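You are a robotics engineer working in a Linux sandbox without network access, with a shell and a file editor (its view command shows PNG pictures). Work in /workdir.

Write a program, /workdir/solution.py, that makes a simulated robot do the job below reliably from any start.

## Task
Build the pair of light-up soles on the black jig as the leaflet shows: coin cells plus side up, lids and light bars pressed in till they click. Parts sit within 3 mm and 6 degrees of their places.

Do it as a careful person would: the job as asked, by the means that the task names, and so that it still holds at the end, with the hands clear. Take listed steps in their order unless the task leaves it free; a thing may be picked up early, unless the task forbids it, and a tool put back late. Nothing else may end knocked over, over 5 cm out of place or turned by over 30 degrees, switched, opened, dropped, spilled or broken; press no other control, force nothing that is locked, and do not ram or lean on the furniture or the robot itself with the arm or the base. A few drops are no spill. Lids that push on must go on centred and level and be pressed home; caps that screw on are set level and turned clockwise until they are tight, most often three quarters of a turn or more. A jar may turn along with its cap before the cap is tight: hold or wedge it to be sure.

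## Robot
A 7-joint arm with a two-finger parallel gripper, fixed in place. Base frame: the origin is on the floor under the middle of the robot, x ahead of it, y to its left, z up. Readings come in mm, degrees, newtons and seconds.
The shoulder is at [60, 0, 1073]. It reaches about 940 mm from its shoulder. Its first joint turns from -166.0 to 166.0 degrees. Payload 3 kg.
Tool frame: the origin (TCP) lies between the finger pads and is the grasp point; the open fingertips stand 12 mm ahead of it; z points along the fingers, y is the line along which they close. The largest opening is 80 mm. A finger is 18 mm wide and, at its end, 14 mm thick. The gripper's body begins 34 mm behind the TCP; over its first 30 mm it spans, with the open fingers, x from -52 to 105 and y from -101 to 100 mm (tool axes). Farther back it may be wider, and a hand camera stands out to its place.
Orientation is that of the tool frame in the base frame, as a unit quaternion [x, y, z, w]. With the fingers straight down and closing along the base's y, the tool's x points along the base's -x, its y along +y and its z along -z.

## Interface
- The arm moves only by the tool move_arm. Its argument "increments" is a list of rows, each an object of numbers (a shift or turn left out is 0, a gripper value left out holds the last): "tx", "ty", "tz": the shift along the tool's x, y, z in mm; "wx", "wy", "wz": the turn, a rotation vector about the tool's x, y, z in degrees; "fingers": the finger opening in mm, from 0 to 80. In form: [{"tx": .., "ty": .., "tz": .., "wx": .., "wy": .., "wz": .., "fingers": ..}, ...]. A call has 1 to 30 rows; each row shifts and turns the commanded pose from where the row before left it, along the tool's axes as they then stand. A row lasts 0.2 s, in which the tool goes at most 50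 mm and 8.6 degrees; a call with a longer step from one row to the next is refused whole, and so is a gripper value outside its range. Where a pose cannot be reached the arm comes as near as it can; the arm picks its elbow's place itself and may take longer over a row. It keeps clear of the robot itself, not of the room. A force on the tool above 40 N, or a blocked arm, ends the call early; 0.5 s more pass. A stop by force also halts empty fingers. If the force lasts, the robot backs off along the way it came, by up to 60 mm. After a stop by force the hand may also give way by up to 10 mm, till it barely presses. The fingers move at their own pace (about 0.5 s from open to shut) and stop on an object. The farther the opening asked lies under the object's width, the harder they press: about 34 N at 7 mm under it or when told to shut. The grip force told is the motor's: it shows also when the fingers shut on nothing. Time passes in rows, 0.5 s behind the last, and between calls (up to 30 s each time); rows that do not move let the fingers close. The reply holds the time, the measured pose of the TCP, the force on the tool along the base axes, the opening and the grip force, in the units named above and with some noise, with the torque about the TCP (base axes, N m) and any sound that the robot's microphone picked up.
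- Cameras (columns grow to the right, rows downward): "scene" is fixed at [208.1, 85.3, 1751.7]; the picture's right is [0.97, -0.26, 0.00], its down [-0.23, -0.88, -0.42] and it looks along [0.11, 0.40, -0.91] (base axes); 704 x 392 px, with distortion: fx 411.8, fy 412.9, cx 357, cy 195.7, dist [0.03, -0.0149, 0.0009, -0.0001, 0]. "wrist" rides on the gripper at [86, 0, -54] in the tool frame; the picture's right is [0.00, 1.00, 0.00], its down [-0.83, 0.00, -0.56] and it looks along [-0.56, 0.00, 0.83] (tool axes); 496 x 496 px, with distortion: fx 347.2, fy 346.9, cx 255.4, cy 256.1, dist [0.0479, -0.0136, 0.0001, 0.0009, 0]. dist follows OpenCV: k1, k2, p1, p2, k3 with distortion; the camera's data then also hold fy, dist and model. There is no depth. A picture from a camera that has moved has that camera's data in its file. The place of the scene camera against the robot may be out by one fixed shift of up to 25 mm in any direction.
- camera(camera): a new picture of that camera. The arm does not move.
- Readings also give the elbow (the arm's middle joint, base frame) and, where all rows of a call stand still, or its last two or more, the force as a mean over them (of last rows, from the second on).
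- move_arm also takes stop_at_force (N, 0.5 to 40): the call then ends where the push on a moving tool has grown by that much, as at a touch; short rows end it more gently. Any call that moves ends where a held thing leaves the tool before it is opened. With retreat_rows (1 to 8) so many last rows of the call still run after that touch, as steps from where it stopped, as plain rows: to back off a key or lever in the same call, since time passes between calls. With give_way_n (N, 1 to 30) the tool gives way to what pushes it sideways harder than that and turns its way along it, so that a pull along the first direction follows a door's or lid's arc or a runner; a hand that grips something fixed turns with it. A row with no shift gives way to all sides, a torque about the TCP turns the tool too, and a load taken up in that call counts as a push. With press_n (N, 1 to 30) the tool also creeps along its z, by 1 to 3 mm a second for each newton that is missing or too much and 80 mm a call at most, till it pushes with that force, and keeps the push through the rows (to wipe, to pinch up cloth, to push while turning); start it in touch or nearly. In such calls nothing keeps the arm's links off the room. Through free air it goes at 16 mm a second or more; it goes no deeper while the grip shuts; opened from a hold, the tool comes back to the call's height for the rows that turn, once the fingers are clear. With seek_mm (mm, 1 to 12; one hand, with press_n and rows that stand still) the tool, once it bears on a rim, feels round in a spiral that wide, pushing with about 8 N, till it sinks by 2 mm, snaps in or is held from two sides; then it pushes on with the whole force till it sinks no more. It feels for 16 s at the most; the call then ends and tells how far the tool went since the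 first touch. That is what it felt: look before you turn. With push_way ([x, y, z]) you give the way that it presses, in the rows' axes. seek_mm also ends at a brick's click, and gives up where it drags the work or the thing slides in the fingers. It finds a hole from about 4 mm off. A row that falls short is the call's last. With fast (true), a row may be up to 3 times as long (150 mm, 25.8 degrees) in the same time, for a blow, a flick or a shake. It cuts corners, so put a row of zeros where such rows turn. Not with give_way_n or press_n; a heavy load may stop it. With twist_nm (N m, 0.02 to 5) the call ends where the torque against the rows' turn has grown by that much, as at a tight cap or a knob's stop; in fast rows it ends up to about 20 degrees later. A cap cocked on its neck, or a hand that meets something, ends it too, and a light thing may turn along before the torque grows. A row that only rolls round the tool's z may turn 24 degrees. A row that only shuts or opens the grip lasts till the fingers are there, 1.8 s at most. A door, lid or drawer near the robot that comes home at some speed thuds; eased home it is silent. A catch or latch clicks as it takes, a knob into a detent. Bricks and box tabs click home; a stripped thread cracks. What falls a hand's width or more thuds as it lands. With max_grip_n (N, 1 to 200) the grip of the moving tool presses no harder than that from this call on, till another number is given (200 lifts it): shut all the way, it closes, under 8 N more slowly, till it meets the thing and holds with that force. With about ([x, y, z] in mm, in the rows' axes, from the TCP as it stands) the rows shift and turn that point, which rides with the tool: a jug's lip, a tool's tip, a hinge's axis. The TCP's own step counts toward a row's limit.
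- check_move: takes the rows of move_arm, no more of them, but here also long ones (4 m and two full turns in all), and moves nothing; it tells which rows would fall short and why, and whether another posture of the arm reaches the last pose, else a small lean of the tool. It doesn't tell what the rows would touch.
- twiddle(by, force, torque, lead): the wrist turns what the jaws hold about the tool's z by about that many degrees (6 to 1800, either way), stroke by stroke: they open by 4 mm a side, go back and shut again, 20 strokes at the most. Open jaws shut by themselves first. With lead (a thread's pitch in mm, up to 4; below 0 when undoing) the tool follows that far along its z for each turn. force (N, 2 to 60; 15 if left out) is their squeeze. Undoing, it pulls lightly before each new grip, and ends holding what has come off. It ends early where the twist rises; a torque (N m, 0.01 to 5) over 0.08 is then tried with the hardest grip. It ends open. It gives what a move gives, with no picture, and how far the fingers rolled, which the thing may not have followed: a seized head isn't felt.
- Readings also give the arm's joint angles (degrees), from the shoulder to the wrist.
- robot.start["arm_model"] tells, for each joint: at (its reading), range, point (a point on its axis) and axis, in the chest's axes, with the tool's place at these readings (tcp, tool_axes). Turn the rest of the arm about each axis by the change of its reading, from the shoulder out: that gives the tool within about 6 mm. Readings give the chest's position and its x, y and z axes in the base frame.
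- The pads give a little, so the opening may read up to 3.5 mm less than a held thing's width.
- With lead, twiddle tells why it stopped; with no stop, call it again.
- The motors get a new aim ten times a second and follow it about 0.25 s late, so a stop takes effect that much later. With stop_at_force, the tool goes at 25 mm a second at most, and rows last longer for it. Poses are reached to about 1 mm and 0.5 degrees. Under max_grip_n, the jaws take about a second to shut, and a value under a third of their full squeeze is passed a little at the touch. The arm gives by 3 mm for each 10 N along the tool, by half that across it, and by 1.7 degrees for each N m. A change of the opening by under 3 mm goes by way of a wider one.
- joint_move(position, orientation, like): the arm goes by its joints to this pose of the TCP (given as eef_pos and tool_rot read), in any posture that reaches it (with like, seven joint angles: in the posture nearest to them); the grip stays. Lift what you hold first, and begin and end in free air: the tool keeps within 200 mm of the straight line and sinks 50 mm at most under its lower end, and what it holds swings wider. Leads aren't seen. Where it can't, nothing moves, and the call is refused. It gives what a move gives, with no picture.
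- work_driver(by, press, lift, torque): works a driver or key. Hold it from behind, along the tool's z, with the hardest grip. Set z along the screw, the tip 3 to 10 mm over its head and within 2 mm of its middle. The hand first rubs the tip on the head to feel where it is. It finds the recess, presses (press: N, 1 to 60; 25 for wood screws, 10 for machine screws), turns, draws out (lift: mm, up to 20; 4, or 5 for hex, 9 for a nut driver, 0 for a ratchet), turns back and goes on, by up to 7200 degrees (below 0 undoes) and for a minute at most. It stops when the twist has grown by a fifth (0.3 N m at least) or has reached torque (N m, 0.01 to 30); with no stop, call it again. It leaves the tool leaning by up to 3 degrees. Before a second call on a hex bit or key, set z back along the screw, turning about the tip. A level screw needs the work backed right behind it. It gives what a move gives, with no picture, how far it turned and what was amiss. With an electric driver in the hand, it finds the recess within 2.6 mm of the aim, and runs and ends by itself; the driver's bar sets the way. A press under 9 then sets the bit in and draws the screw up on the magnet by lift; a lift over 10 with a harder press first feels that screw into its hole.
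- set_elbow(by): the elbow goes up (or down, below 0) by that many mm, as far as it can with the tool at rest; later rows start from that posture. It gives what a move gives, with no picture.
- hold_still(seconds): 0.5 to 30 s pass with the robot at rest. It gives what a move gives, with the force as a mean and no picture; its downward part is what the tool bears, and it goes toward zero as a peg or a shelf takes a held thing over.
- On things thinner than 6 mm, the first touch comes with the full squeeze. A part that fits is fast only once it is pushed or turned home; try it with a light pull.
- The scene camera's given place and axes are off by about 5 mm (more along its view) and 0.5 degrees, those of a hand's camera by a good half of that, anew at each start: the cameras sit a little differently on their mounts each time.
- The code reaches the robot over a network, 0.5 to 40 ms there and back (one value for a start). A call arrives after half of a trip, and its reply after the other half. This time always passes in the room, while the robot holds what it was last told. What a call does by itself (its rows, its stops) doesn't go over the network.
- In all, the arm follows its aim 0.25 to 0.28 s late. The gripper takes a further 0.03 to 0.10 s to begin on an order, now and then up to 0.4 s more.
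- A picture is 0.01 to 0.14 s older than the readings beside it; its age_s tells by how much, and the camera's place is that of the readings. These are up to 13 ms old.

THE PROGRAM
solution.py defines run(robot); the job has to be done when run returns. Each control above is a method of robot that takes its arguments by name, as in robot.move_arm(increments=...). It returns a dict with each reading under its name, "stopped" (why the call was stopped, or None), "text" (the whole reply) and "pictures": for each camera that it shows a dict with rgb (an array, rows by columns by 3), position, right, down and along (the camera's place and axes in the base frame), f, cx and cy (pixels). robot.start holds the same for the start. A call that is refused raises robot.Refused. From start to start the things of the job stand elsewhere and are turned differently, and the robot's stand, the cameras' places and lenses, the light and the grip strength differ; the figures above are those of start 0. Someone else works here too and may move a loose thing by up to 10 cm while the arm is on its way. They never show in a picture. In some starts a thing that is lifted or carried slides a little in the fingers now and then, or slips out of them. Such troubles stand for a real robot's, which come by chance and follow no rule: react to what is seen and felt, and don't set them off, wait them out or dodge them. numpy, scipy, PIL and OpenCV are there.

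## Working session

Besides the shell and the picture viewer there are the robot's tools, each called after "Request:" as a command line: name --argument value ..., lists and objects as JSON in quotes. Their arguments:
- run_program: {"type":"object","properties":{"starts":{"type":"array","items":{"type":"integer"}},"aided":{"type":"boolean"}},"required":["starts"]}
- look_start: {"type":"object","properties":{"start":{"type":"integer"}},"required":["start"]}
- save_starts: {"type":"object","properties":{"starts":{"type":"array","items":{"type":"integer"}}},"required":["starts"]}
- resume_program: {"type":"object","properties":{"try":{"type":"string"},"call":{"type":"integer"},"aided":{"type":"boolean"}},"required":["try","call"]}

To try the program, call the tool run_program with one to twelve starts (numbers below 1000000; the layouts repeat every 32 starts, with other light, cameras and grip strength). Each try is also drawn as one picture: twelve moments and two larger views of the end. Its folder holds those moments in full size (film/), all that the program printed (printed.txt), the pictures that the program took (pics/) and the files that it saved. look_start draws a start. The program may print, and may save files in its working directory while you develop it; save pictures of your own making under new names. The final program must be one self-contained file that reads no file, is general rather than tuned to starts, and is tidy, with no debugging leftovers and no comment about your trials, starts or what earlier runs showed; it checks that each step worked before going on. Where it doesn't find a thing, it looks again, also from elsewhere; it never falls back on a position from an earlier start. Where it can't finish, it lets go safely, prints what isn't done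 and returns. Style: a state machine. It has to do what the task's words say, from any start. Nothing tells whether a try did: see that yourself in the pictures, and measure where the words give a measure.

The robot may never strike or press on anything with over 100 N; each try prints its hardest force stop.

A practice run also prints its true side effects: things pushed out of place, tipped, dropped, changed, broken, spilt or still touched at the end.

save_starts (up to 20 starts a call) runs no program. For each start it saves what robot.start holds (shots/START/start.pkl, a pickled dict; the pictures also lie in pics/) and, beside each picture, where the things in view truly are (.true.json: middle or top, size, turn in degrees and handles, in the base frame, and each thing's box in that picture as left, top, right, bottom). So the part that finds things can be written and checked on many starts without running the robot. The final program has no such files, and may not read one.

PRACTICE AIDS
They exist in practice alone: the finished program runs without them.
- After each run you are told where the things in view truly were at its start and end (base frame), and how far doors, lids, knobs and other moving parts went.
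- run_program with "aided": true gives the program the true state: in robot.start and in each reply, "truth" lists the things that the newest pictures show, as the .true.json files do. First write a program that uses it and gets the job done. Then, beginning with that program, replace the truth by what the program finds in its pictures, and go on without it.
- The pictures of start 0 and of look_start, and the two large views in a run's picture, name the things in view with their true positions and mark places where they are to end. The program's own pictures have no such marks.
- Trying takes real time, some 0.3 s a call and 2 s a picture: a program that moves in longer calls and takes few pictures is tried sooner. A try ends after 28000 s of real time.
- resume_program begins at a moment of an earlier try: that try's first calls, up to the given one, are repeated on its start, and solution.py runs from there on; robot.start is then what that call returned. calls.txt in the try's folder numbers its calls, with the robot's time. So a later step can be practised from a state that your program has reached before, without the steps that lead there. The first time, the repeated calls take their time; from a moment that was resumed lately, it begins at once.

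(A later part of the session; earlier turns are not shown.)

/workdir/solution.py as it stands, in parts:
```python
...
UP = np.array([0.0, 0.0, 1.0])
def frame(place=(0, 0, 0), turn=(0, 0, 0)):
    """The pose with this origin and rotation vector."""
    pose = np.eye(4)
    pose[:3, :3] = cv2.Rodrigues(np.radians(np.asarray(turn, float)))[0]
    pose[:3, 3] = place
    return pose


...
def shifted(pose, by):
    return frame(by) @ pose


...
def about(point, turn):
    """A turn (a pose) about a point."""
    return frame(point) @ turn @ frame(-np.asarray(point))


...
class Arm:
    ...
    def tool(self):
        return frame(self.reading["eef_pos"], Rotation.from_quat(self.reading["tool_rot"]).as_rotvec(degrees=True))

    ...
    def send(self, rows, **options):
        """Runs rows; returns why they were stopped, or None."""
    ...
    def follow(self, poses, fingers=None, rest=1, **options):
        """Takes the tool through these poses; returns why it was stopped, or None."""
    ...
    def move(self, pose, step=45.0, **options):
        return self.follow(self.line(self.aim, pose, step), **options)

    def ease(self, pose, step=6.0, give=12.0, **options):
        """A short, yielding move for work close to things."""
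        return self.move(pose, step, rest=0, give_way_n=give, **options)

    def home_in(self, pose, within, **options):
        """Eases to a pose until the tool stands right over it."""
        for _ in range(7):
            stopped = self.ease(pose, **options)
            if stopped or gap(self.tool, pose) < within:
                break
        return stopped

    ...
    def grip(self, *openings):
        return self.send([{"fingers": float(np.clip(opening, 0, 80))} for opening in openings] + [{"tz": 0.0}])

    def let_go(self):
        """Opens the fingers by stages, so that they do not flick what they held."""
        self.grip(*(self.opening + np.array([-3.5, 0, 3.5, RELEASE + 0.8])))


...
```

```bash
cd /workdir && cat dev/probe.py; echo ------; cat /tmp/probe2.py; echo -----; cat src/e_arm.py
```

```text
import pickle,base64
def run(robot):
    st,cal=pickle.loads(base64.b64decode(b'gASV4AkAAAAAAAB9lCiMB3N0b3BwZWSUTowBdJRHAAAAAAAAAACMB2VlZl9wb3OUXZQoR0ByjMzMzMzNR0B3/mZmZmZmR0CPWmZmZmZmZYwIdG9vbF9yb3SUXZQoRwAAAAAAAAAARz/wAAAAAAAARwAAAAAAAAAARwAAAAAAAAAAZYwNY29udGFjdF9mb3JjZZRdlChHP+mZmZmZmZpHP+ZmZmZmZmZHP+MzMzMzMzNljAZtb21lbnSUXZQoRz+keuFHrhR7Rz+keuFHrhR7RwAAAAAAAAAAZYwHb3BlbmluZ5RHQFPzMzMzMzOMDGZpbmdlcl9mb3JjZZRHP8mZmZmZmZqMDGpvaW50IGFuZ2xlc5RdlChHQE0mZmZmZmZHwCaZmZmZmZpHP7mZmZmZmZpHQGHGZmZmZmZHAAAAAAAAAABHQEiMzMzMzM1HQE0zMzMzMzNljAVlbGJvd5RdlChHQFGMzMzMzM1HQDAzMzMzMzNHQJXjMzMzMzNljA5jaGVzdCBwb3NpdGlvbpRdlChHAAAAAAAAAABHP8mZmZmZmZpHQJDEAAAAAABljApjaGVzdCBheGVzlF2UKF2UKEc/8AAAAAAAAEcAAAAAAAAAAEcAAAAAAAAAAGVdlChHAAAAAAAAAABHP/AAAAAAAABHAAAAAAAAAABlXZQoRwAAAAAAAAAARwAAAAAAAAAARz/wAAAAAAAAZWWMCHBpY3R1cmVzlH2UjAV3cmlzdJR9lCiMCHBvc2l0aW9ulIwWbnVtcHkuX2NvcmUubXVsdGlhcnJheZSMDF9yZWNvbnN0cnVjdJSTlIwFbnVtcHmUjAduZGFycmF5lJOUSwCFlEMBYpSHlFKUKEsBSwOFlGggjAVkdHlwZZSTlIwCZjiUiYiHlFKUKEsDjAE8lE5OTkr/////Sv////9LAHSUYolDGM3MzMzMXGpAmpmZmZn5d0CamZmZmYWQQJR0lGKMBXJpZ2h0lGgfaCJLAIWUaCSHlFKUKEsBSwOFlGgsiUMYYTJVMCqpM78AAAAAAADwP/yp8dJNYkA/lHSUYowEZG93bpRoH2giSwCFlGgkh5RSlChLAUsDhZRoLIlDGGpN845TdOo/AAAAAAAAAIDiWBe30QDiP5R0lGKMBWFsb25nlGgfaCJLAIWUaCSHlFKUKEsBSwOFlGgsiUMY4lgXt9EA4j/8qfHSTWJAP2pN845TdOq/lHSUYowBZpRHQHWzMzMzMzOMAmN4lEdAb+zMzMzMzYwCY3mUR0BwAZmZmZmajAJmeZRHQHWuZmZmZmaMBGRpc3SUaB9oIksAhZRoJIeUUpQoSwFLBYWUaCyJQyjY8PRKWYaoP18HzhlR2ou/LUMc6+I2Gj+Sy39Iv31NPwAAAAAAAAAAlHSUYowFbW9kZWyUjAZyYWRpYWyUjAVhZ2Vfc5RHP6iTdLxqfvp1c4wJYXJtX21vZGVslH2UKIwCYXSUXZQoR0BNJmZmZ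mZmR8AmszMzMzMzRz+0euFHrhR7R0Bhx1wo9cKPRz+UeuFHrhR7R0BIjhR64UeuR0BNL1wo9cKPZYwFcmFuZ2WUXZQoXZQoR8BkgAAAAAAAR0BkgAAAAAAAZV2UKEfAWMAAAAAAAEdAWMAAAAAAAGVdlChHwGSAAAAAAABHQGSAAAAAAABlXZQoR0AYAAAAAAAAR0BlwAAAAAAAZV2UKEfAZIAAAAAAAEdAZIAAAAAAAGVdlChHwECAAAAAAABHQGZgAAAAAABlXZQoR8BqIAAAAAAAR0BdwAAAAAAAZWWMBXBvaW50lF2UKF2UKEdATgAAAAAAAEcAAAAAAAAAAEcAAAAAAAAAAGVdlChHQE4AAAAAAABHAAAAAAAAAABHAAAAAAAAAABlXZQoR0A7TMzMzMzNR8BKczMzMzMzR0BzXMzMzMzNZV2UKEdAUWzMzMzMzUdAMAAAAAAAAEdAdGGZmZmZmmVdlChHQG9JmZmZmZpHQHNRmZmZmZpHQGEjMzMzMzNlXZQoR0BvSZmZmZmaR0BzUZmZmZmaR0BhIzMzMzMzZV2UKEdAcogAAAAAAEdAeAGZmZmZmkdAPhmZmZmZmmVljARheGlzlF2UKF2UKEcAAAAAAAAAAEcAAAAAAAAAAEc/8AAAAAAAAGVdlChHv+s5wOvt+kRHP+DQ5WBBiTdHAAAAAAAAAABlXZQoR7+6eGwiaAnVR7/FbVz6rNnoRz/vYEGJN0vHZV2UKEe/6z987ZFoc0c/4McQyylenke/M6kqMFUyYWVdlChHP9lgQYk3S8dHP+SZML4N7SlHv+Tye7L+xW1lXZQoR7/rPqs2eg+RRz/gyLQ5WBBiR78aNuLrHEMtZV2UKEcAAAAAAAAAAEcAAAAAAAAAAEe/8AAAAAAAAGVljAZzbGlkZXOUXZQoiYmJiYmJiWWMA3RjcJRdlChHQHKIAAAAAABHQHgBmZmZmZpHwFF5mZmZmZpljAl0b29sX2F4ZXOUXZQoXZQoR7/wAAAAAAAAR78aNuLrHEMtRwAAAAAAAAAAZV2UKEe/Gjbi6xxDLUc/8AAAAAAAAEcAAAAAAAAAAGVdlChHAAAAAAAAAABHAAAAAAAAAABHv/AAAAAAAABlZXV1KGgfaCJLAIWUaCSHlFKUKEsBSwRLBIaUaCmMAmY4lImIh5RSlChLA2gtTk5OSv////9K/////0sAdJRiiUOAvC+oZRGl5j9XfjSHKpzmPwAAAAAAAAAA2eCP1NcZfEBXfjSHKpzmv7svqGURpeY/AAAAAAAAAAClSpnDmYl8QAAAAAAAAAAAAAAAAAAAAAAAAAAAAADwP80UjDAOdYdAAAAAAAAAAAAAAAAAAAAAAAAAAAAAAAAAAAAAAAAA8D+UdJRiaB9oIksAhZRoJIeUUpQoSwFLBEsEhpRogolDgADkyUW91xU/+lmM6ql06r8YcrnqrADiv0T4eO/NkVVAyI+A/P//7z8AJEIhnZAdPwBAfs4SfPK+6AfgI7rrkL8AUIvxBHQUP17P9+esAOK/qpyz7Kl06j9E2dhNGEJLwAAAAAAAAAAAAAAAAAAAAAAAAAAAAAAAAAAAAAAAAPA/lHSUYmgfaCJLAIWUaCSHlFKUKEsBSwRLBIaUaIKJQ4CXsoFv+f/vPxJk2JAvulW//HhZMJJhYT8g5WoAgjPxvxBF4FF7mFU/kPxuKe//7z+6gRP/LgBvP1r3a0O3S/u/gK4DSg9sYb8+sd41S/puv3n4YUPs/+8/iMv05jRmDkAAAAAAAAAAAAAAAAAAAAAAAAAAAAAAAAAAAAAAAADwP5R0lGJoH2giSwCFlGgkh5RSlChLAUsDhZRogolDGILRn+aq9OE/vNwkBU8t5b+V0CPONRLBv5R0lGJ0lIaULg=='))
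    class R:
        start=st
        def __getattr__(s,k): return getattr(robot,k)
    arm=Arm(R()); jig,arm.mount,arm.mount_error,arm.reading_shift=cal
    arm.reading=robot.hold_still(seconds=0.5); arm.aim=arm.tool
    target=apply(jig,(-51.5,-58.4,24)); out=[]
    arm.move(shifted(arm.aim,40*UP),fingers=80)
    for turn,slant,d in ((0,15,135),(-85,58,125),(0,60,125),(90,58,125),(170,58,125)):
        p=arm.view_pose(target,yaw_of(jig)+90+turn,slant,d)
        arm.follow(arm.arc(arm.aim,p)); r=robot.camera(camera="wrist"); v=arm.correct(View(r['pictures']['wrist'],opening=80))
        out.append((r['pictures']['wrist'],v.pose,v.tool,r.get('truth')))
    pickle.dump(out,open('probe.pk','wb'))
------

import pickle,base64
def run(robot):
    st,cal=pickle.loads(base64.b64decode(b'gASV4AkAAAAAAAB9lCiMB3N0b3BwZWSUTowBdJRHAAAAAAAAAACMB2VlZl9wb3OUXZQoR0ByjMzMzMzNR0B3/mZmZmZmR0CPWmZmZmZmZYwIdG9vbF9yb3SUXZQoRwAAAAAAAAAARz/wAAAAAAAARwAAAAAAAAAARwAAAAAAAAAAZYwNY29udGFjdF9mb3JjZZRdlChHP+mZmZmZmZpHP+ZmZmZmZmZHP+MzMzMzMzNljAZtb21lbnSUXZQoRz+keuFHrhR7Rz+keuFHrhR7RwAAAAAAAAAAZYwHb3BlbmluZ5RHQFPzMzMzMzOMDGZpbmdlcl9mb3JjZZRHP8mZmZmZmZqMDGpvaW50IGFuZ2xlc5RdlChHQE0mZmZmZmZHwCaZmZmZmZpHP7mZmZmZmZpHQGHGZmZmZmZHAAAAAAAAAABHQEiMzMzMzM1HQE0zMzMzMzNljAVlbGJvd5RdlChHQFGMzMzMzM1HQDAzMzMzMzNHQJXjMzMzMzNljA5jaGVzdCBwb3NpdGlvbpRdlChHAAAAAAAAAABHP8mZmZmZmZpHQJDEAAAAAABljApjaGVzdCBheGVzlF2UKF2UKEc/8AAAAAAAAEcAAAAAAAAAAEcAAAAAAAAAAGVdlChHAAAAAAAAAABHP/AAAAAAAABHAAAAAAAAAABlXZQoRwAAAAAAAAAARwAAAAAAAAAARz/wAAAAAAAAZWWMCHBpY3R1cmVzlH2UjAV3cmlzdJR9lCiMCHBvc2l0aW9ulIwWbnVtcHkuX2NvcmUubXVsdGlhcnJheZSMDF9yZWNvbnN0cnVjdJSTlIwFbnVtcHmUjAduZGFycmF5lJOUSwCFlEMBYpSHlFKUKEsBSwOFlGggjAVkdHlwZZSTlIwCZjiUiYiHlFKUKEsDjAE8lE5OTkr/////Sv////9LAHSUYolDGM3MzMzMXGpAmpmZmZn5d0CamZmZmYWQQJR0lGKMBXJpZ2h0lGgfaCJLAIWUaCSHlFKUKEsBSwOFlGgsiUMYYTJVMCqpM78AAAAAAADwP/yp8dJNYkA/lHSUYowEZG93bpRoH2giSwCFlGgkh5RSlChLAUsDhZRoLIlDGGpN845TdOo/AAAAAAAAAIDiWBe30QDiP5R0lGKMBWFsb25nlGgfaCJLAIWUaCSHlFKUKEsBSwOFlGgsiUMY4lgXt9EA4j/8qfHSTWJAP2pN845TdOq/lHSUYowBZpRHQHWzMzMzMzOMAmN4lEdAb+zMzMzMzYwCY3mUR0BwAZmZmZmajAJmeZRHQHWuZmZmZmaMBGRpc3SUaB9oIksAhZRoJIeUUpQoSwFLBYWUaCyJQyjY8PRKWYaoP18HzhlR2ou/LUMc6+I2Gj+Sy39Iv31NPwAAAAAAAAAAlHSUYowFbW9kZWyUjAZyYWRpYWyUjAVhZ2Vfc5RHP6iTdLxqfvp1c4wJYXJtX21vZGVslH2UKIwCYXSUXZQoR0BNJmZmZmZmR8AmszMzMzMzRz+0euFHrhR7R0Bhx1wo9cKPRz+UeuFHrhR7R0BIjhR64UeuR0BNL1wo9cKPZYwFcmFuZ2WUXZQoXZQoR8BkgAAAAAAAR0BkgAAAAAAA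ZV2UKEfAWMAAAAAAAEdAWMAAAAAAAGVdlChHwGSAAAAAAABHQGSAAAAAAABlXZQoR0AYAAAAAAAAR0BlwAAAAAAAZV2UKEfAZIAAAAAAAEdAZIAAAAAAAGVdlChHwECAAAAAAABHQGZgAAAAAABlXZQoR8BqIAAAAAAAR0BdwAAAAAAAZWWMBXBvaW50lF2UKF2UKEdATgAAAAAAAEcAAAAAAAAAAEcAAAAAAAAAAGVdlChHQE4AAAAAAABHAAAAAAAAAABHAAAAAAAAAABlXZQoR0A7TMzMzMzNR8BKczMzMzMzR0BzXMzMzMzNZV2UKEdAUWzMzMzMzUdAMAAAAAAAAEdAdGGZmZmZmmVdlChHQG9JmZmZmZpHQHNRmZmZmZpHQGEjMzMzMzNlXZQoR0BvSZmZmZmaR0BzUZmZmZmaR0BhIzMzMzMzZV2UKEdAcogAAAAAAEdAeAGZmZmZmkdAPhmZmZmZmmVljARheGlzlF2UKF2UKEcAAAAAAAAAAEcAAAAAAAAAAEc/8AAAAAAAAGVdlChHv+s5wOvt+kRHP+DQ5WBBiTdHAAAAAAAAAABlXZQoR7+6eGwiaAnVR7/FbVz6rNnoRz/vYEGJN0vHZV2UKEe/6z987ZFoc0c/4McQyylenke/M6kqMFUyYWVdlChHP9lgQYk3S8dHP+SZML4N7SlHv+Tye7L+xW1lXZQoR7/rPqs2eg+RRz/gyLQ5WBBiR78aNuLrHEMtZV2UKEcAAAAAAAAAAEcAAAAAAAAAAEe/8AAAAAAAAGVljAZzbGlkZXOUXZQoiYmJiYmJiWWMA3RjcJRdlChHQHKIAAAAAABHQHgBmZmZmZpHwFF5mZmZmZpljAl0b29sX2F4ZXOUXZQoXZQoR7/wAAAAAAAAR78aNuLrHEMtRwAAAAAAAAAAZV2UKEe/Gjbi6xxDLUc/8AAAAAAAAEcAAAAAAAAAAGVdlChHAAAAAAAAAABHAAAAAAAAAABHv/AAAAAAAABlZXV1KGgfaCJLAIWUaCSHlFKUKEsBSwRLBIaUaCmMAmY4lImIh5RSlChLA2gtTk5OSv////9K/////0sAdJRiiUOAvC+oZRGl5j9XfjSHKpzmPwAAAAAAAAAA2eCP1NcZfEBXfjSHKpzmv7svqGURpeY/AAAAAAAAAAClSpnDmYl8QAAAAAAAAAAAAAAAAAAAAAAAAAAAAADwP80UjDAOdYdAAAAAAAAAAAAAAAAAAAAAAAAAAAAAAAAAAAAAAAAA8D+UdJRiaB9oIksAhZRoJIeUUpQoSwFLBEsEhpRogolDgADkyUW91xU/+lmM6ql06r8YcrnqrADiv0T4eO/NkVVAyI+A/P//7z8AJEIhnZAdPwBAfs4SfPK+6AfgI7rrkL8AUIvxBHQUP17P9+esAOK/qpyz7Kl06j9E2dhNGEJLwAAAAAAAAAAAAAAAAAAAAAAAAAAAAAAAAAAAAAAAAPA/lHSUYmgfaCJLAIWUaCSHlFKUKEsBSwRLBIaUaIKJQ4CXsoFv+f/vPxJk2JAvulW//HhZMJJhYT8g5WoAgjPxvxBF4FF7mFU/kPxuKe//7z+6gRP/LgBvP1r3a0O3S/u/gK4DSg9sYb8+sd41S/puv3n4YUPs/+8/iMv05jRmDkAAAAAAAAAAAAAAAAAAAAAAAAAAAAAAAAAAAAAAAADwP5R0lGJoH2giSwCFlGgkh5RSlChLAUsDhZRogolDGILRn+aq9OE/vNwkBU8t5b+V0CPONRLBv5R0lGJ0lIaULg=='))
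    class R:
        start=st
        def __getattr__(s,k): return getattr(robot,k)
    arm=Arm(R()); jig,arm.mount,arm.mount_error,arm.reading_shift=cal
    arm.reading=robot.hold_still(seconds=0.5); arm.aim=arm.tool
    target=apply(jig,(-51.5,-58.4,24)); out=[]
    lid=jig@level((-51.16,.53,-.31),.45)@level((.12,-58.77,21.5))
    t=min((lid@hand_pose((0,0,8.5+12),h) for h in (0,90,180,270)),key=lambda p:np.linalg.norm(turn_of(inverse(p)@arm.aim)))
    for x,y in ((0,20),(0,-20),(22,0),(-22,0),(0,0)):
        p=shifted(t,lid[:3,:3]@(x,y,0))
        arm.ease(shifted(p,6*UP)); arm.ease(shifted(p,-3*UP),step=1.5,stop_at_force=3.0)
        for f in (12.0,25.0):
            arm.follow([arm.aim]*4,rest=0,press_n=f); print(x,y,f,round(arm.tool[2,3]-t[2,3],2),arm.heard)
        arm.ease(shifted(p,6*UP))
        if arm.heard: return
    arm.grip(40); t=shifted(t,-5.5*UP); arm.home_in(t,.4,step=2,stop_at_force=4.0); arm.grip(0)
    for f in (5.0,10.0,20.0):
        arm.follow([arm.aim]*4,rest=0,press_n=f); print('gripped',f,round(arm.tool[2,3]-t[2,3],2),arm.heard)
    arm.let_go(); arm.ease(shifted(t,30*UP))
-----
# ---------------------------------------------------------------- the arm

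FINGERTIP, FINGER_THICK, RELEASE = 12.0, 14.0, 8.0
TWIST_RANGE, EASY_TWIST, LEAST_BEND = (-100.0, 208.0), 20.0, -12.0
USUAL_JOINTS = np.array([0, -10, 0, 135, 0, 55, -EASY_TWIST])
FELL_SHORT = "the arm fell short"


def hand_pose(place, heading, pitch=0.0):
    """Fingers down, the camera looking toward heading; pitch swings the fingers that way."""
    return level(place, heading) @ frame(turn=(0, 180 - pitch, 0))


class Arm:
    """Moves and pictures. aim is the pose that the tool scatters about, as judged from the readings."""

    def __init__(self, robot):
        self.robot = robot
        self.reading = robot.start
        self.heard = ""
        self.aim, self.samples = self.tool, 1
        model = robot.start["arm_model"]
        joints = np.array(model["point"], float)
        self.shoulder = np.array(robot.start["chest position"]) + joints[1]
        self.upper_arm, self.forearm = np.linalg.norm(joints[[1, 5]] - joints[3], axis=1)
        self.span = self.upper_arm + self.forearm
        wrist = (joints[5] - model["tcp"]) @ self.tool[:3, :3]
        self.wrist_aside, self.wrist_back = np.hypot(*wrist[:2]), -wrist[2]
        self.pairs = [(self.tool, camera_pose(robot.start["pictures"]["wrist"]))]
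        self.mount_error = np.eye(4)
        self.learn_mount()

    @property
    def tool(self):
        return frame(self.reading["eef_pos"], Rotation.from_quat(self.reading["tool_rot"]).as_rotvec(degrees=True))

    @property
    def opening(self):
        return self.reading["opening"]

    def learn_mount(self):
        """Splits the camera's told poses into a place on the tool and a fixed shift of the readings."""
        rows = np.vstack([np.c_[tool[:3, :3], np.eye(3)] for tool, _ in self.pairs] + [0.4 * np.eye(6)[3:]])
        sides = np.hstack([told[:3, 3] - tool[:3, 3] for tool, told in self.pairs] + [np.zeros(3)])
        place, self.reading_shift = np.linalg.lstsq(rows, sides, rcond=None)[0].reshape(2, 3)
        turns = Rotation.from_matrix([tool[:3, :3].T @ told[:3, :3] for tool, told in self.pairs])
        self.mount = frame(place, turns.mean().as_rotvec(degrees=True))

    def correct(self, view):
        told = shifted(view.told, -self.reading_shift)
        view.pose, view.tool = told @ self.mount_error, told @ inverse(self.mount)
        return view

    def look(self):
        view = View(self.robot.camera(camera="wrist")["pictures"]["wrist"], opening=self.opening)
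        self.pairs.append((self.tool, view.told))
        return self.correct(view)

    def overview(self):
        return View(self.robot.camera(camera="scene")["pictures"]["scene"])

    def bearing(self, place):
        return np.degrees(np.arctan2(place[1] - self.shoulder[1], place[0] - self.shoulder[0]))

    def twist(self, pose):
        """The hand's heading against the arm's, in the turn that the wrist can take."""
        middle = np.mean(TWIST_RANGE)
        return wrap(yaw_of(pose) - self.bearing(pose[:3, 3]) - middle) + middle

    def wrist(self, pose):
        axis = pose[:3, 2]
        back = pose[:3, 3] - self.wrist_back * axis
        inward = self.shoulder - back
        return back + self.wrist_aside * unit(inward - axis * (inward @ axis))

    def bend(self, pose):
        """How far the hand points down from the line of the forearm, with the elbow up."""
        way = self.wrist(pose) - self.shoulder
        length, out = np.linalg.norm(way), unit(way * (1, 1, 0))
        cosine = (length ** 2 + self.forearm ** 2 - self.upper_arm ** 2) / (2 * length * self.forearm)
        corner = np.arccos(min(1, cosine))
        return np.degrees(np.arctan2(way @ out, -way[2]) - corner - np.arctan2(pose[:3, 2] @ out, -pose[2, 2]))

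    def reaches(self, pose, spare=11.0):
        """Whether the arm gets there in its usual posture; a lean aside would flip a wrist that is not bent."""
        aside = np.degrees(np.arcsin(abs(pose[:3, 2] @ unit(np.cross(UP, pose[:3, 3] - self.shoulder)))))
        return (0.36 * self.span < np.linalg.norm(self.wrist(pose) - self.shoulder) < self.span - spare
                and TWIST_RANGE[0] < self.twist(pose) < TWIST_RANGE[1]
                and self.bend(pose) > min(LEAST_BEND + 1.5 * aside, 12))

    def drawn_in(self, pose, by=0.0):
        """The pose moved toward the robot by so much where there is room, and as far as its reach demands."""
        out = (pose[:3, 3] - self.shoulder) * (1, 1, 0)
        beyond = np.linalg.norm(self.wrist(pose) - self.shoulder) - (self.span - 11.0)
        return shifted(pose, -unit(out) * max(0, min(by, np.linalg.norm(out) - 400), 1.1 * beyond))

    def view_pose(self, target, heading, slant, distance):
        """The tool's pose from which the camera faces a target, slant degrees off the vertical."""
        along = self.mount[:3, 2]
        pose = hand_pose((0, 0, 0), heading, slant + np.degrees(np.arctan2(along[0], along[2])))
        return shifted(pose, target - apply(pose, self.mount[:3, 3] + distance * along))

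    def arc(self, start, end, step=45.0):
        """Poses from start to end that swing round the shoulder and keep the wrist in its range."""
        ends = np.array([(self.bearing(p[:3, 3]), np.hypot(*(p[:2, 3] - self.shoulder[:2])), p[2, 3], self.twist(p))
                         for p in (start, end)])
        leans = [level((0, 0, 0), -yaw_of(p)) @ shifted(p, -p[:3, 3]) for p in (start, end)]
        lean = turn_of(inverse(leans[0]) @ leans[1])
        swing, out, up, twist = ends[1] - ends[0]
        length = np.linalg.norm([np.radians(swing) * ends[:, 1].max(), out, up])
        count = int(max(length / step, (abs(swing + twist) + np.linalg.norm(lean)) / 8.2)) + 1
        poses = []
        for share in np.linspace(0, 1, count + 1)[1:]:
            bearing, radius, z, twist = ends[0] + share * (ends[1] - ends[0])
            poses.append(self.drawn_in(level((*self.shoulder[:2], z), bearing) @ level((radius, 0, 0), twist)
                                       @ leans[0] @ frame(turn=share * lean)))
        return poses[:-1] + [end]

    @staticmethod
    def line(start, end, step=45.0):
        way, turn = end[:3, 3] - start[:3, 3], turn_of(inverse(start) @ end)
        count = int(max(np.linalg.norm(way) / step, np.linalg.norm(turn) / 8.2)) + 1
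        return [shifted(start, share * way) @ frame(turn=share * turn) for share in np.linspace(0, 1, count + 1)[1:]]

    def send(self, rows, **options):
        """Runs rows; returns why they were stopped, or None."""
        for first in range(0, len(rows), 30):
            self.reading = self.robot.move_arm(increments=rows[first:first + 30], **options)
            self.heard += str(self.reading.get("heard") or "")
            if self.reading["stopped"]:
                break
        return self.reading["stopped"]

    def follow(self, poses, fingers=None, rest=1, **options):
        """Takes the tool through these poses; returns why it was stopped, or None."""
        rows = []
        for before, after in zip([self.aim] + poses, poses):
            step = inverse(before) @ after
            rows.append(dict(zip(("tx", "ty", "tz", "wx", "wy", "wz"), map(float, [*step[:3, 3], *turn_of(step)]))))
        if fingers is not None:
            rows[0]["fingers"] = float(fingers)
        stopped = self.send(rows + [{"tz": 0.0}] * rest, **options)
        miss = inverse(poses[-1]) @ self.tool
        if not stopped and "press_n" not in options and np.linalg.norm(miss[:3, 3]) > 12:
            stopped = FELL_SHORT
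        steady = "give_way_n" in options and "press_n" not in options and not stopped
        self.samples = min(self.samples + 1, 3) if steady else 1
        self.aim = poses[-1] @ frame(miss[:3, 3] / self.samples, turn_of(miss) / self.samples)
        return stopped

    def move(self, pose, step=45.0, **options):
        return self.follow(self.line(self.aim, pose, step), **options)

    def ease(self, pose, step=6.0, give=12.0, **options):
        """A short, yielding move for work close to things."""
        return self.move(pose, step, rest=0, give_way_n=give, **options)

    def home_in(self, pose, within, **options):
        """Eases to a pose until the tool stands right over it."""
        for _ in range(7):
            stopped = self.ease(pose, **options)
            if stopped or gap(self.tool, pose) < within:
                break
        return stopped

    def raise_elbow(self):
        """Brings back an elbow that has swung aside, before it takes the joints to their ends."""
        joints = self.reading["joint angles"]
        if abs(joints[2]) > 34 and joints[5] > 35 and -170 < joints[6] < 60:
            self.reading = self.robot.set_elbow(by=150)
            self.aim, self.samples = self.tool, 1
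            note("elbow", np.array(joints), np.array(self.reading["joint angles"]))

    def carried(self, joints):
        """How these joint angles move the tool from where it stood at the start."""
        start = self.robot.start
        model, motion = start["arm_model"], np.eye(4)
        for point, axis, angle in zip(model["point"], model["axis"], joints - model["at"]):
            motion = motion @ about(np.add(start["chest position"], point), frame(turn=angle * np.array(axis)))
        return motion

    def unwind(self):
        """Frees joints that are at their ends by turning them back: first the shoulder, which lifts the hand."""
        self.ease(self.drawn_in(shifted(self.aim, 100 * UP), 40), step=15)
        for shares in ((0, 1, 0, 0, 0.05, 0.1, 0.05), (0, 1, 1, 1, 0.05, 1, 0.05), (0, 1, 1, 1, 1, 1, 1)):
            for _ in range(10):
                joints = np.array(self.reading["joint angles"])
                change = shares * (USUAL_JOINTS - joints)
                if abs(change[[1, 4, 5]]).max() < 15:
                    break
                tool, step = inverse(self.carried(joints)) @ self.aim, 2 * change / abs(change).max()
                poses = [self.carried(joints + row * step) @ tool for row in range(1, 11)]
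                if self.follow(poses) not in (None, FELL_SHORT):
                    return
                note("!! unwinding", np.array(self.reading["joint angles"]), self.tool[:3, 3])

    def grip(self, *openings):
        return self.send([{"fingers": float(np.clip(opening, 0, 80))} for opening in openings] + [{"tz": 0.0}])

    def let_go(self):
        """Opens the fingers by stages, so that they do not flick what they held."""
        self.grip(*(self.opening + np.array([-3.5, 0, 3.5, RELEASE + 0.8])))
```

```bash
cd /workdir && cat runs/034_start169/printed.txt; sed -n 195,330p runs/034_start169/calls.txt | cut -c1-200; ls runs/034_start169
```

```text
battery lid in the left sole: it does not go home
battery lid in the left sole: it does not go home
battery lid in the left sole: it does not go home
battery lid in the left sole: it does not go home
battery lid in the left sole: it does not go home
battery lid in the left sole: it does not go home
battery lid in the left sole: it does not go home
battery lid in the left sole: it does not go home
Both soles are built.
195 237.6 s move_arm
196 238.7 s move_arm
197 240.8 s move_arm
198 240.8 s camera
199 242.4 s move_arm
200 244.1 s move_arm
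201 245.3 s move_arm
202 246.4 s move_arm
203 246.4 s camera
204 248.0 s move_arm
205 250.2 s move_arm
206 250.2 s camera
207 251.5 s move_arm
208 251.5 s camera
209 252.7 s move_arm
210 253.7 s move_arm
211 254.8 s move_arm
212 256.7 s move_arm
213 257.9 s move_arm
214 258.8 s move_arm
215 258.9 s camera
216 260.3 s move_arm
217 262.3 s move_arm
218 263.6 s move_arm
219 265.0 s move_arm
220 266.1 s move_arm
221 268.1 s move_arm
222 268.1 s camera
223 270.5 s move_arm
224 270.5 s camera
225 273.1 s move_arm
226 273.1 s camera
227 274.5 s move_arm
228 274.6 s camera
229 277.3 s move_arm
230 277.4 s camera
231 280.2 s move_arm
232 280.2 s camera
233 282.4 s move_arm
234 282.4 s camera
235 283.8 s move_arm
236 285.6 s move_arm
237 286.7 s move_arm
238 287.8 s move_arm
239 287.9 s camera
240 288.9 s move_arm
241 288.9 s camera
242 289.9 s move_arm
243 290.7 s move_arm
244 291.4 s move_arm
245 292.1 s move_arm
246 292.9 s move_arm
247 293.8 s move_arm
248 295.2 s move_arm
249 295.9 s move_arm
250 295.9 s camera
251 296.9 s move_arm
252 297.7 s move_arm
253 298.4 s move_arm
254 299.4 s move_arm
255 300.1 s move_arm
256 301.4 s move_arm
257 302.1 s move_arm
258 302.2 s camera
259 303.0 s move_arm
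260 303.7 s move_arm
261 304.5 s move_arm
262 305.2 s move_arm
263 306.2 s move_arm
264 306.9 s move_arm
265 308.1 s move_arm
266 309.9 s move_arm
267 311.0 s move_arm
268 312.0 s move_arm
269 312.0 s camera
270 313.4 s move_arm
271 315.5 s move_arm
272 316.8 s move_arm
273 318.2 s move_arm
274 319.3 s move_arm
275 321.3 s move_arm
276 321.3 s camera
277 323.7 s move_arm
278 323.7 s camera
279 326.3 s move_arm
280 326.3 s camera
281 327.7 s move_arm
282 327.7 s camera
283 330.5 s move_arm
284 330.5 s camera
285 333.3 s move_arm
286 333.3 s camera
287 335.5 s move_arm
288 335.5 s camera
289 337.1 s move_arm
290 338.9 s move_arm
291 339.6 s move_arm
292 340.8 s move_arm
293 341.9 s move_arm
294 341.9 s camera
295 342.7 s move_arm
296 342.8 s camera
297 343.9 s move_arm
298 344.9 s move_arm
299 344.9 s camera
300 345.9 s move_arm
301 345.9 s camera
302 347.2 s move_arm
303 347.9 s move_arm
304 348.8 s move_arm
305 349.8 s move_arm
306 351.0 s move_arm
307 351.8 s move_arm
308 351.8 s camera
309 352.8 s move_arm
310 353.5 s move_arm
311 354.3 s move_arm
312 355.2 s move_arm
313 356.2 s move_arm
314 357.8 s move_arm
315 358.5 s move_arm
316 358.6 s camera
317 359.6 s move_arm
318 360.3 s move_arm
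319 361.1 s move_arm
320 361.8 s move_arm
321 362.5 s move_arm
322 363.5 s move_arm
323 364.9 s move_arm
324 365.7 s move_arm
325 365.7 s camera
326 366.7 s move_arm
327 367.4 s move_arm
328 368.2 s move_arm
329 368.9 s move_arm
330 369.7 s move_arm
calls.txt
film
film.png
pics
printed.txt
solution.py
```

```bash
cd /workdir && python - <<'E'
s=open('/tmp/probe2.py').read()
head=s[:s.index("    for x,y in ((0,20)")]
open('dev/probe_head.py','w').write(head)
body='''    p=t
    arm.ease(shifted(p,6*UP)); arm.ease(shifted(p,-3*UP),step=1.5,stop_at_force=3.0)
    print('touch',round(arm.tool[2,3]-t[2,3],2))
    for d in (6,9,11):
        arm.send([{"tz":float(d)},{"tz":0.0},{"tz":0.0}]); print('hard',d,round(arm.tool[2,3]-t[2,3],2),arm.reading['contact_force'],arm.heard,arm.reading['stopped'])
        arm.aim=arm.tool; arm.move(shifted(p,6*UP)); arm.ease(shifted(p,-3*UP),step=1.5,stop_at_force=3.0)
        print('touch',round(arm.tool[2,3]-t[2,3],2))
        if arm.heard: return
    arm.ease(shifted(p,8*UP))
    arm.grip(40); g=shifted(t,-4.5*UP); arm.home_in(g,.4,step=2,stop_at_force=4.0); arm.grip(0)
    print('gripped',arm.opening)
    g=arm.aim
    for turn in ((0,0,4),(0,0,-4),(0,5,0),(0,-5,0),(3,0,0),(-3,0,0)):
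        arm.move(shifted(g,1*UP)@about(np.array([0,0,12.]),frame(turn=turn)),stop_at_force=15.0)
        print(turn,arm.reading['contact_force'],arm.reading['moment'],arm.opening,arm.heard)
        arm.ease(g)
        arm.follow([arm.aim]*4,rest=0,press_n=10.0); print('   gripped',round(arm.tool[2,3]-g[2,3],2),arm.heard)
        if arm.heard: break
    arm.let_go(); arm.ease(shifted(t,30*UP))
'''
open('/tmp/probe3.py','w').write(head+body)
E
cat src/*.py /tmp/probe3.py | grep -v '^ *note(' > solution.py; grep -n "^def about" -A5 solution.py; cat src/b_zkit.py
```

```text
97:def about(point, turn):
98-    """A turn (a pose) about a point."""
99-    return frame(point) @ turn @ frame(-np.asarray(point))
100-
101-
102-def prism_distance(aside, beyond):
# ---------------------------------------------------------------- the kit
# A part's frame lies in the middle of its foot, y along its length (a sole's toe is ahead).
# The jig's frame lies in the middle of its top face.

JIG_SIDE, JIG_THICK = 222.0, 10.0
SOLE_SEAT = 51.4
RIGHT_OUTLINE = np.array([
    (-1.90, -88.94), (6.60, -88.13), (14.46, -85.23), (20.83, -79.31), (25.14, -70.66),
    (27.18, -59.29), (27.41, -45.64), (27.39, -31.57), (27.95, -17.86), (29.96, -4.20),
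    (32.50, 9.65), (34.83, 23.51), (35.53, 36.54), (34.15, 48.65), (30.94, 60.42), (25.65, 71.72),
    (17.48, 81.38), (6.80, 87.01), (-4.13, 88.95), (-14.22, 87.39), (-23.06, 81.64),
    (-29.67, 72.14), (-33.45, 60.61), (-35.19, 48.53), (-35.33, 36.49), (-33.55, 23.68),
    (-30.52, 9.88), (-27.84, -4.03), (-26.74, -17.83), (-26.89, -31.57), (-27.41, -45.67),
    (-27.43, -59.24), (-25.85, -70.39), (-22.20, -78.62), (-16.80, -84.30), (-9.93, -87.46)])


def sole_outline(side, count=120):
    """side: -1 for the left sole, 1 for the right one."""
    return smooth_loop((RIGHT_OUTLINE * (side, 1))[::side], count)


OUTLINES = (np.vstack([sole_outline(side)[0] + (side * SOLE_SEAT, 0) for side in (-1, 1)]),
            np.vstack([sole_outline(side)[1] for side in (-1, 1)]))
# Strokes of the letters L and R and of the caption, with their widths.
JIG_PRINT = [([(-58, 10), (-58, -11), (-43, -11)], 5),
             ([(42, -11), (42, 10), (57, 9), (57, 1), (50, -1), (59, -11)], 5),
             ([(-41, -104), (41, -104)], 4)]
PINS = [(-72.9, -89.0), (-31.5, -89.2), (-92.7, 42.3), (-12.2, 31.9), (-80.5, 78.7), (-26.2, 87.1),
        (72.9, -89.0), (31.5, -89.2), (93.5, 33.8), (12.0, 41.9), (80.5, 78.7), (26.2, 87.1)]
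HEEL, OUTER_SLOT, INNER_SLOT, FOREFOOT = np.array([(0.1, -58.5), (16.55, -6.7), (-16.35, -6.7), (-1.4, 45.1)])
LID_SEAT = (0.1, -58.25)
SOLE_TOP, POST_TOP = 22.0, 17.0


class Kind:
    """A kind of part.

    period: the turn after which it looks the same (0: round).
    grip: where the fingertips take it, as (y, height over its foot, width there).
    seated: the edges to go by once it is built in, where they are not its usual ones.
    """

    def __init__(self, name, colour, size, period, grip=(0, 0, 0), shape=None, outline=None, seated=None):
        self.name, self.colour, self.period = name, colour, period
        self.shape, self.seated, self.is_sole = shape, seated or shape, outline is not None
        self.size = np.array(size, float)
        self.grip_y, self.grip_z, self.grip_width = grip
        self.middle = self.size * UP / 2
        self.low, self.high = self.middle - self.size / 2, self.middle + self.size / 2
        self.outline = (outline or (rectangle(*size[:2], step=3, corner=0) if period else circle(size[0], step=2)))[0]
        self.hull = np.vstack([lifted(self.outline, 0), lifted(self.outline, size[2])])
        self.radius = np.linalg.norm(self.outline, axis=1).max()
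        self.rim = int(self.radius) + 30
        inside = np.zeros((4 * self.rim + 1, 4 * self.rim + 1), np.uint8)
        cv2.fillPoly(inside, [np.round(2 * (self.outline + self.rim)).astype(np.int32)], 1)
        outward, inward = (cv2.distanceTransform(mask, cv2.DIST_L2, 5) for mask in (1 - inside, inside))
        self.field = (outward - inward) / 2

    def aside(self, local):
        """How far points in its frame lie outside its outline."""
        near = np.clip(local[..., :2], -self.rim, self.rim)
        cell = np.round(2 * (near + self.rim)).astype(int)
        return self.field[cell[..., 1], cell[..., 0]] + np.linalg.norm(local[..., :2] - near, axis=-1)

    def lowest(self, pose):
        return apply(pose, self.hull)[:, 2].min()


def sole_kind(name, side):
    shape, mirror = Shape(), (side, 1)
    for rim in (rectangle(30.3, 36.2, HEEL * mirror), rectangle(10.0, 44.9, OUTER_SLOT * mirror),
                rectangle(10.0, 44.9, INNER_SLOT * mirror), circle(39.1, FOREFOOT * mirror), sole_outline(side)):
        shape.mark(rim, SOLE_TOP)
    return Kind(name, "white", (71, 178.6, SOLE_TOP), 360, (-22, 11.5, 58), shape, sole_outline(side))


def bar_kind(colour):
    shape = Shape().block(8.9, 43.7, [(2.0, 0), (0, 1.7), (0, 12.1), (0.85, 12.9)])
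    for y in (-14, 0, 14):
        shape.mark(rectangle(4.3, 4.3, (0, y)), 13.3)
    return Kind(colour + " light bar", colour, (8.9, 43.7, 13.3), 180, (0, 5, 8.9), shape)


JIG = Kind("jig", "black", (JIG_SIDE, JIG_SIDE, JIG_THICK), 360)
PIN = Kind("pin", None, (8, 8, 13), 0)
SOLES = {-1: sole_kind("left sole", -1), 1: sole_kind("right sole", 1)}
CASE = Kind("battery case", "black", (28.7, 34.7, 15.6), 180, (0, 5, 28.7),
            Shape().block(28.66, 34.65, [(1.16, 0), (0, 1.73), (0, 10.76)])
            .block(24.96, 31.25, [(0, 9.76), (0, 14.2), (0.9, 15.56)]).mark(circle(21.24), 15.56),
            seated=Shape().mark(circle(21.24), 15.56).mark(circle(7.93, step=0.4), 11.95))
CELL = Kind("coin cell", None, (20, 20, 3.1), 0, (0, 0.6, 20),
            Shape().disc(20.0, [(0, 0.78), (0, 3.1)], crisp=(1,)))
BOARD = Kind("parts board", "wood", (39.5, 59.1, 7.6), 180,
             shape=Shape().block(39.5, 59.1, [(0, 0.55), (0, 7.6)], crisp=(1,)))
LID = Kind("battery lid", "yellow", (28.9, 34.8, 8.5), 180, (0, 3.0, 28.9),
           Shape().block(28.87, 34.8, [(0, 0), (0, 8.5)], crisp=(0, 1)).mark(rectangle(25.6, 31.6), 0, -UP))
RED_BAR, BLUE_BAR = bar_kind("red"), bar_kind("blue")
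PAD = Kind("forefoot pad", "green", (38, 38, 11.7), 0, (0, 5.8, 38),
           Shape().disc(37.6, [(1.44, 0), (0, 2.5), (0, 9.6), (0.22, 9.9), (10, 11.3)], crisp=(0,)))
KIT = {SOLES[-1]: 1, SOLES[1]: 1, CASE: 2, BOARD: 2, LID: 2, RED_BAR: 2, BLUE_BAR: 2, PAD: 2}


class Step:
    """One part of the leaflet's plan: it goes into the part of the step 'on', its foot at this offset.

    depth: how far it sinks from where it may first touch; rim: how deep its foot ends under the fingers' level.
    effort, placings, misses: the states spent on it, and how often it was put in or no grasp was found.
    """

    def __init__(self, kind, side, on, place, height, clicks=False, depth=None):
        self.kind, self.on, self.clicks = kind, on, clicks
        self.offset = level((place[0] * side, place[1], height))
        self.name = kind.name if on is None else f"{kind.name} in the {SOLES[side].name}"
        self.rim = on.kind.size[2] - height if on else 0.0
        self.depth = depth or self.rim
        self.part = None
        self.effort = self.placings = self.misses = 0
        self.jammed = self.sought_in_vain = False


def leaflet():
    """The steps in their order, each for the left and then the right sole."""
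    sides = []
    for side in (-1, 1):
        sole = Step(SOLES[side], side, None, (SOLE_SEAT, 0), JIG_THICK, depth=PIN.size[2])
        case = Step(CASE, side, sole, HEEL, 8.7)
        sides.append([sole, case, Step(CELL, side, case, (0, 0), 12.0),
                      Step(LID, side, sole, LID_SEAT, 20.0, clicks=True, depth=4.3),
                      Step(RED_BAR, side, sole, OUTER_SLOT, 13.9, clicks=True),
                      Step(BLUE_BAR, side, sole, INNER_SLOT, 13.9, clicks=True),
                      Step(PAD, side, sole, FOREFOOT, 15.7)])
    return [step for pair in zip(*sides) for step in pair]
```

Request:
resume_program --try "034_start169" --call 220 --aided true

```text
start 169: the program ran to its end; ended at 306 s after 36 calls; force stops 0; side effects: none; picture: runs/041_start169/film.png
truly, at the start (base frame, mm): left trainer sole middle [312.0, 597.0, 751.0], turned -42.0 degrees; battery case middle [229.0, 431.0, 748.0], turned 92.0 degrees; coin cell middle [245.0, 700.0, 759.0], turned -43.0 degrees; forefoot pad middle [202.0, 607.0, 746.0], turned 10.0 degrees; right trainer sole middle [583.0, 326.0, 751.0], turned -37.0 degrees; battery case middle [388.0, 260.0, 748.0], turned -25.0 degrees; coin cell middle [681.0, 299.0, 759.0], turned -35.0 degrees; forefoot pad middle [484.0, 228.0, 746.0], turned -105.0 degrees; light bar middle [186.0, 537.0, 746.0], turned 178.0 degrees; light bar middle [148.0, 507.0, 746.0], turned 45.0 degrees; battery lid middle [76.0, 532.0, 744.0], turned 11.0 degrees; light bar middle [441.0, 179.0, 746.0], turned 133.0 degrees; light bar middle [516.0, 119.0, 746.0], turned 65.0 degrees; battery lid middle [265.0, 365.0, 744.0], turned -176.0 degrees; parts board middle [245.0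, 700.0, 748.0], turned -43.0 degrees; small top block middle [43.0, 603.0, 757.0], turned -42.0 degrees
truly, at the end (base frame, mm): left trainer sole middle [414.0, 494.0, 761.0], turned -44.0 degrees; battery case middle [373.0, 451.0, 767.0], turned 136.0 degrees; forefoot pad middle [202.0, 607.0, 746.0], turned 10.0 degrees; right trainer sole middle [486.0, 420.0, 761.0], turned -44.0 degrees; battery case middle [446.0, 378.0, 767.0], turned -44.0 degrees; coin cell middle [446.0, 378.0, 772.0], turned -40.0 degrees; forefoot pad middle [484.0, 228.0, 746.0], turned -105.0 degrees; light bar middle [186.0, 537.0, 746.0], turned 178.0 degrees; light bar middle [148.0, 507.0, 746.0], turned 45.0 degrees; battery lid middle [76.0, 532.0, 744.0], turned 11.0 degrees; light bar middle [441.0, 179.0, 746.0], turned 133.0 degrees; light bar middle [516.0, 119.0, 746.0], turned 65.0 degrees; battery lid middle [374.0, 451.0, 776.0], turned 136.0 degrees; parts board middle [245.0, 700.0, 748.0], turned -43.0 degrees; light-up sole leaflet middle [700.0, 570.0, 873.0], turned -46.0 degrees; large top block middle [113.0, 673.0, 759.0], turned -43.0 degrees
touch 0.38
hard 6 -0.12 [-1.5, -2.4, 10.4]  None
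touch 0.38
hard 9 -0.32 [-3.7, -3.8, 17.4]  None
touch 0.18
hard 11 -0.52 [-5.0, -7.2, 23.9]  None
touch 0.18
gripped 27.9
(0, 0, 4) [-2.1, 1.4, -0.3] [0.0, 0.04, 0.29] 27.9 
   gripped -0.01 
(0, 0, -4) [-2.1, -4.8, 7.3] [-0.09, -0.07, -0.28] 27.9 
   gripped -0.11 
(0, 5, 0) [-0.4, -2.6, 7.7] [0.0, -0.12, 0.13] 27.9 
   gripped -0.11 
(0, -5, 0) [-0.1, -1.7, 10.1] [-0.16, 0.1, 0.01] 27.9 
   gripped -0.21 
(3, 0, 0) [-1.2, 0.8, 9.3] [0.15, 0.09, 0.0] 27.9 
   gripped -0.21 
(-3, 0, 0) [0.8, 1.8, 8.1] [-0.02, -0.11, -0.02] 27.9 
   gripped -0.21
```

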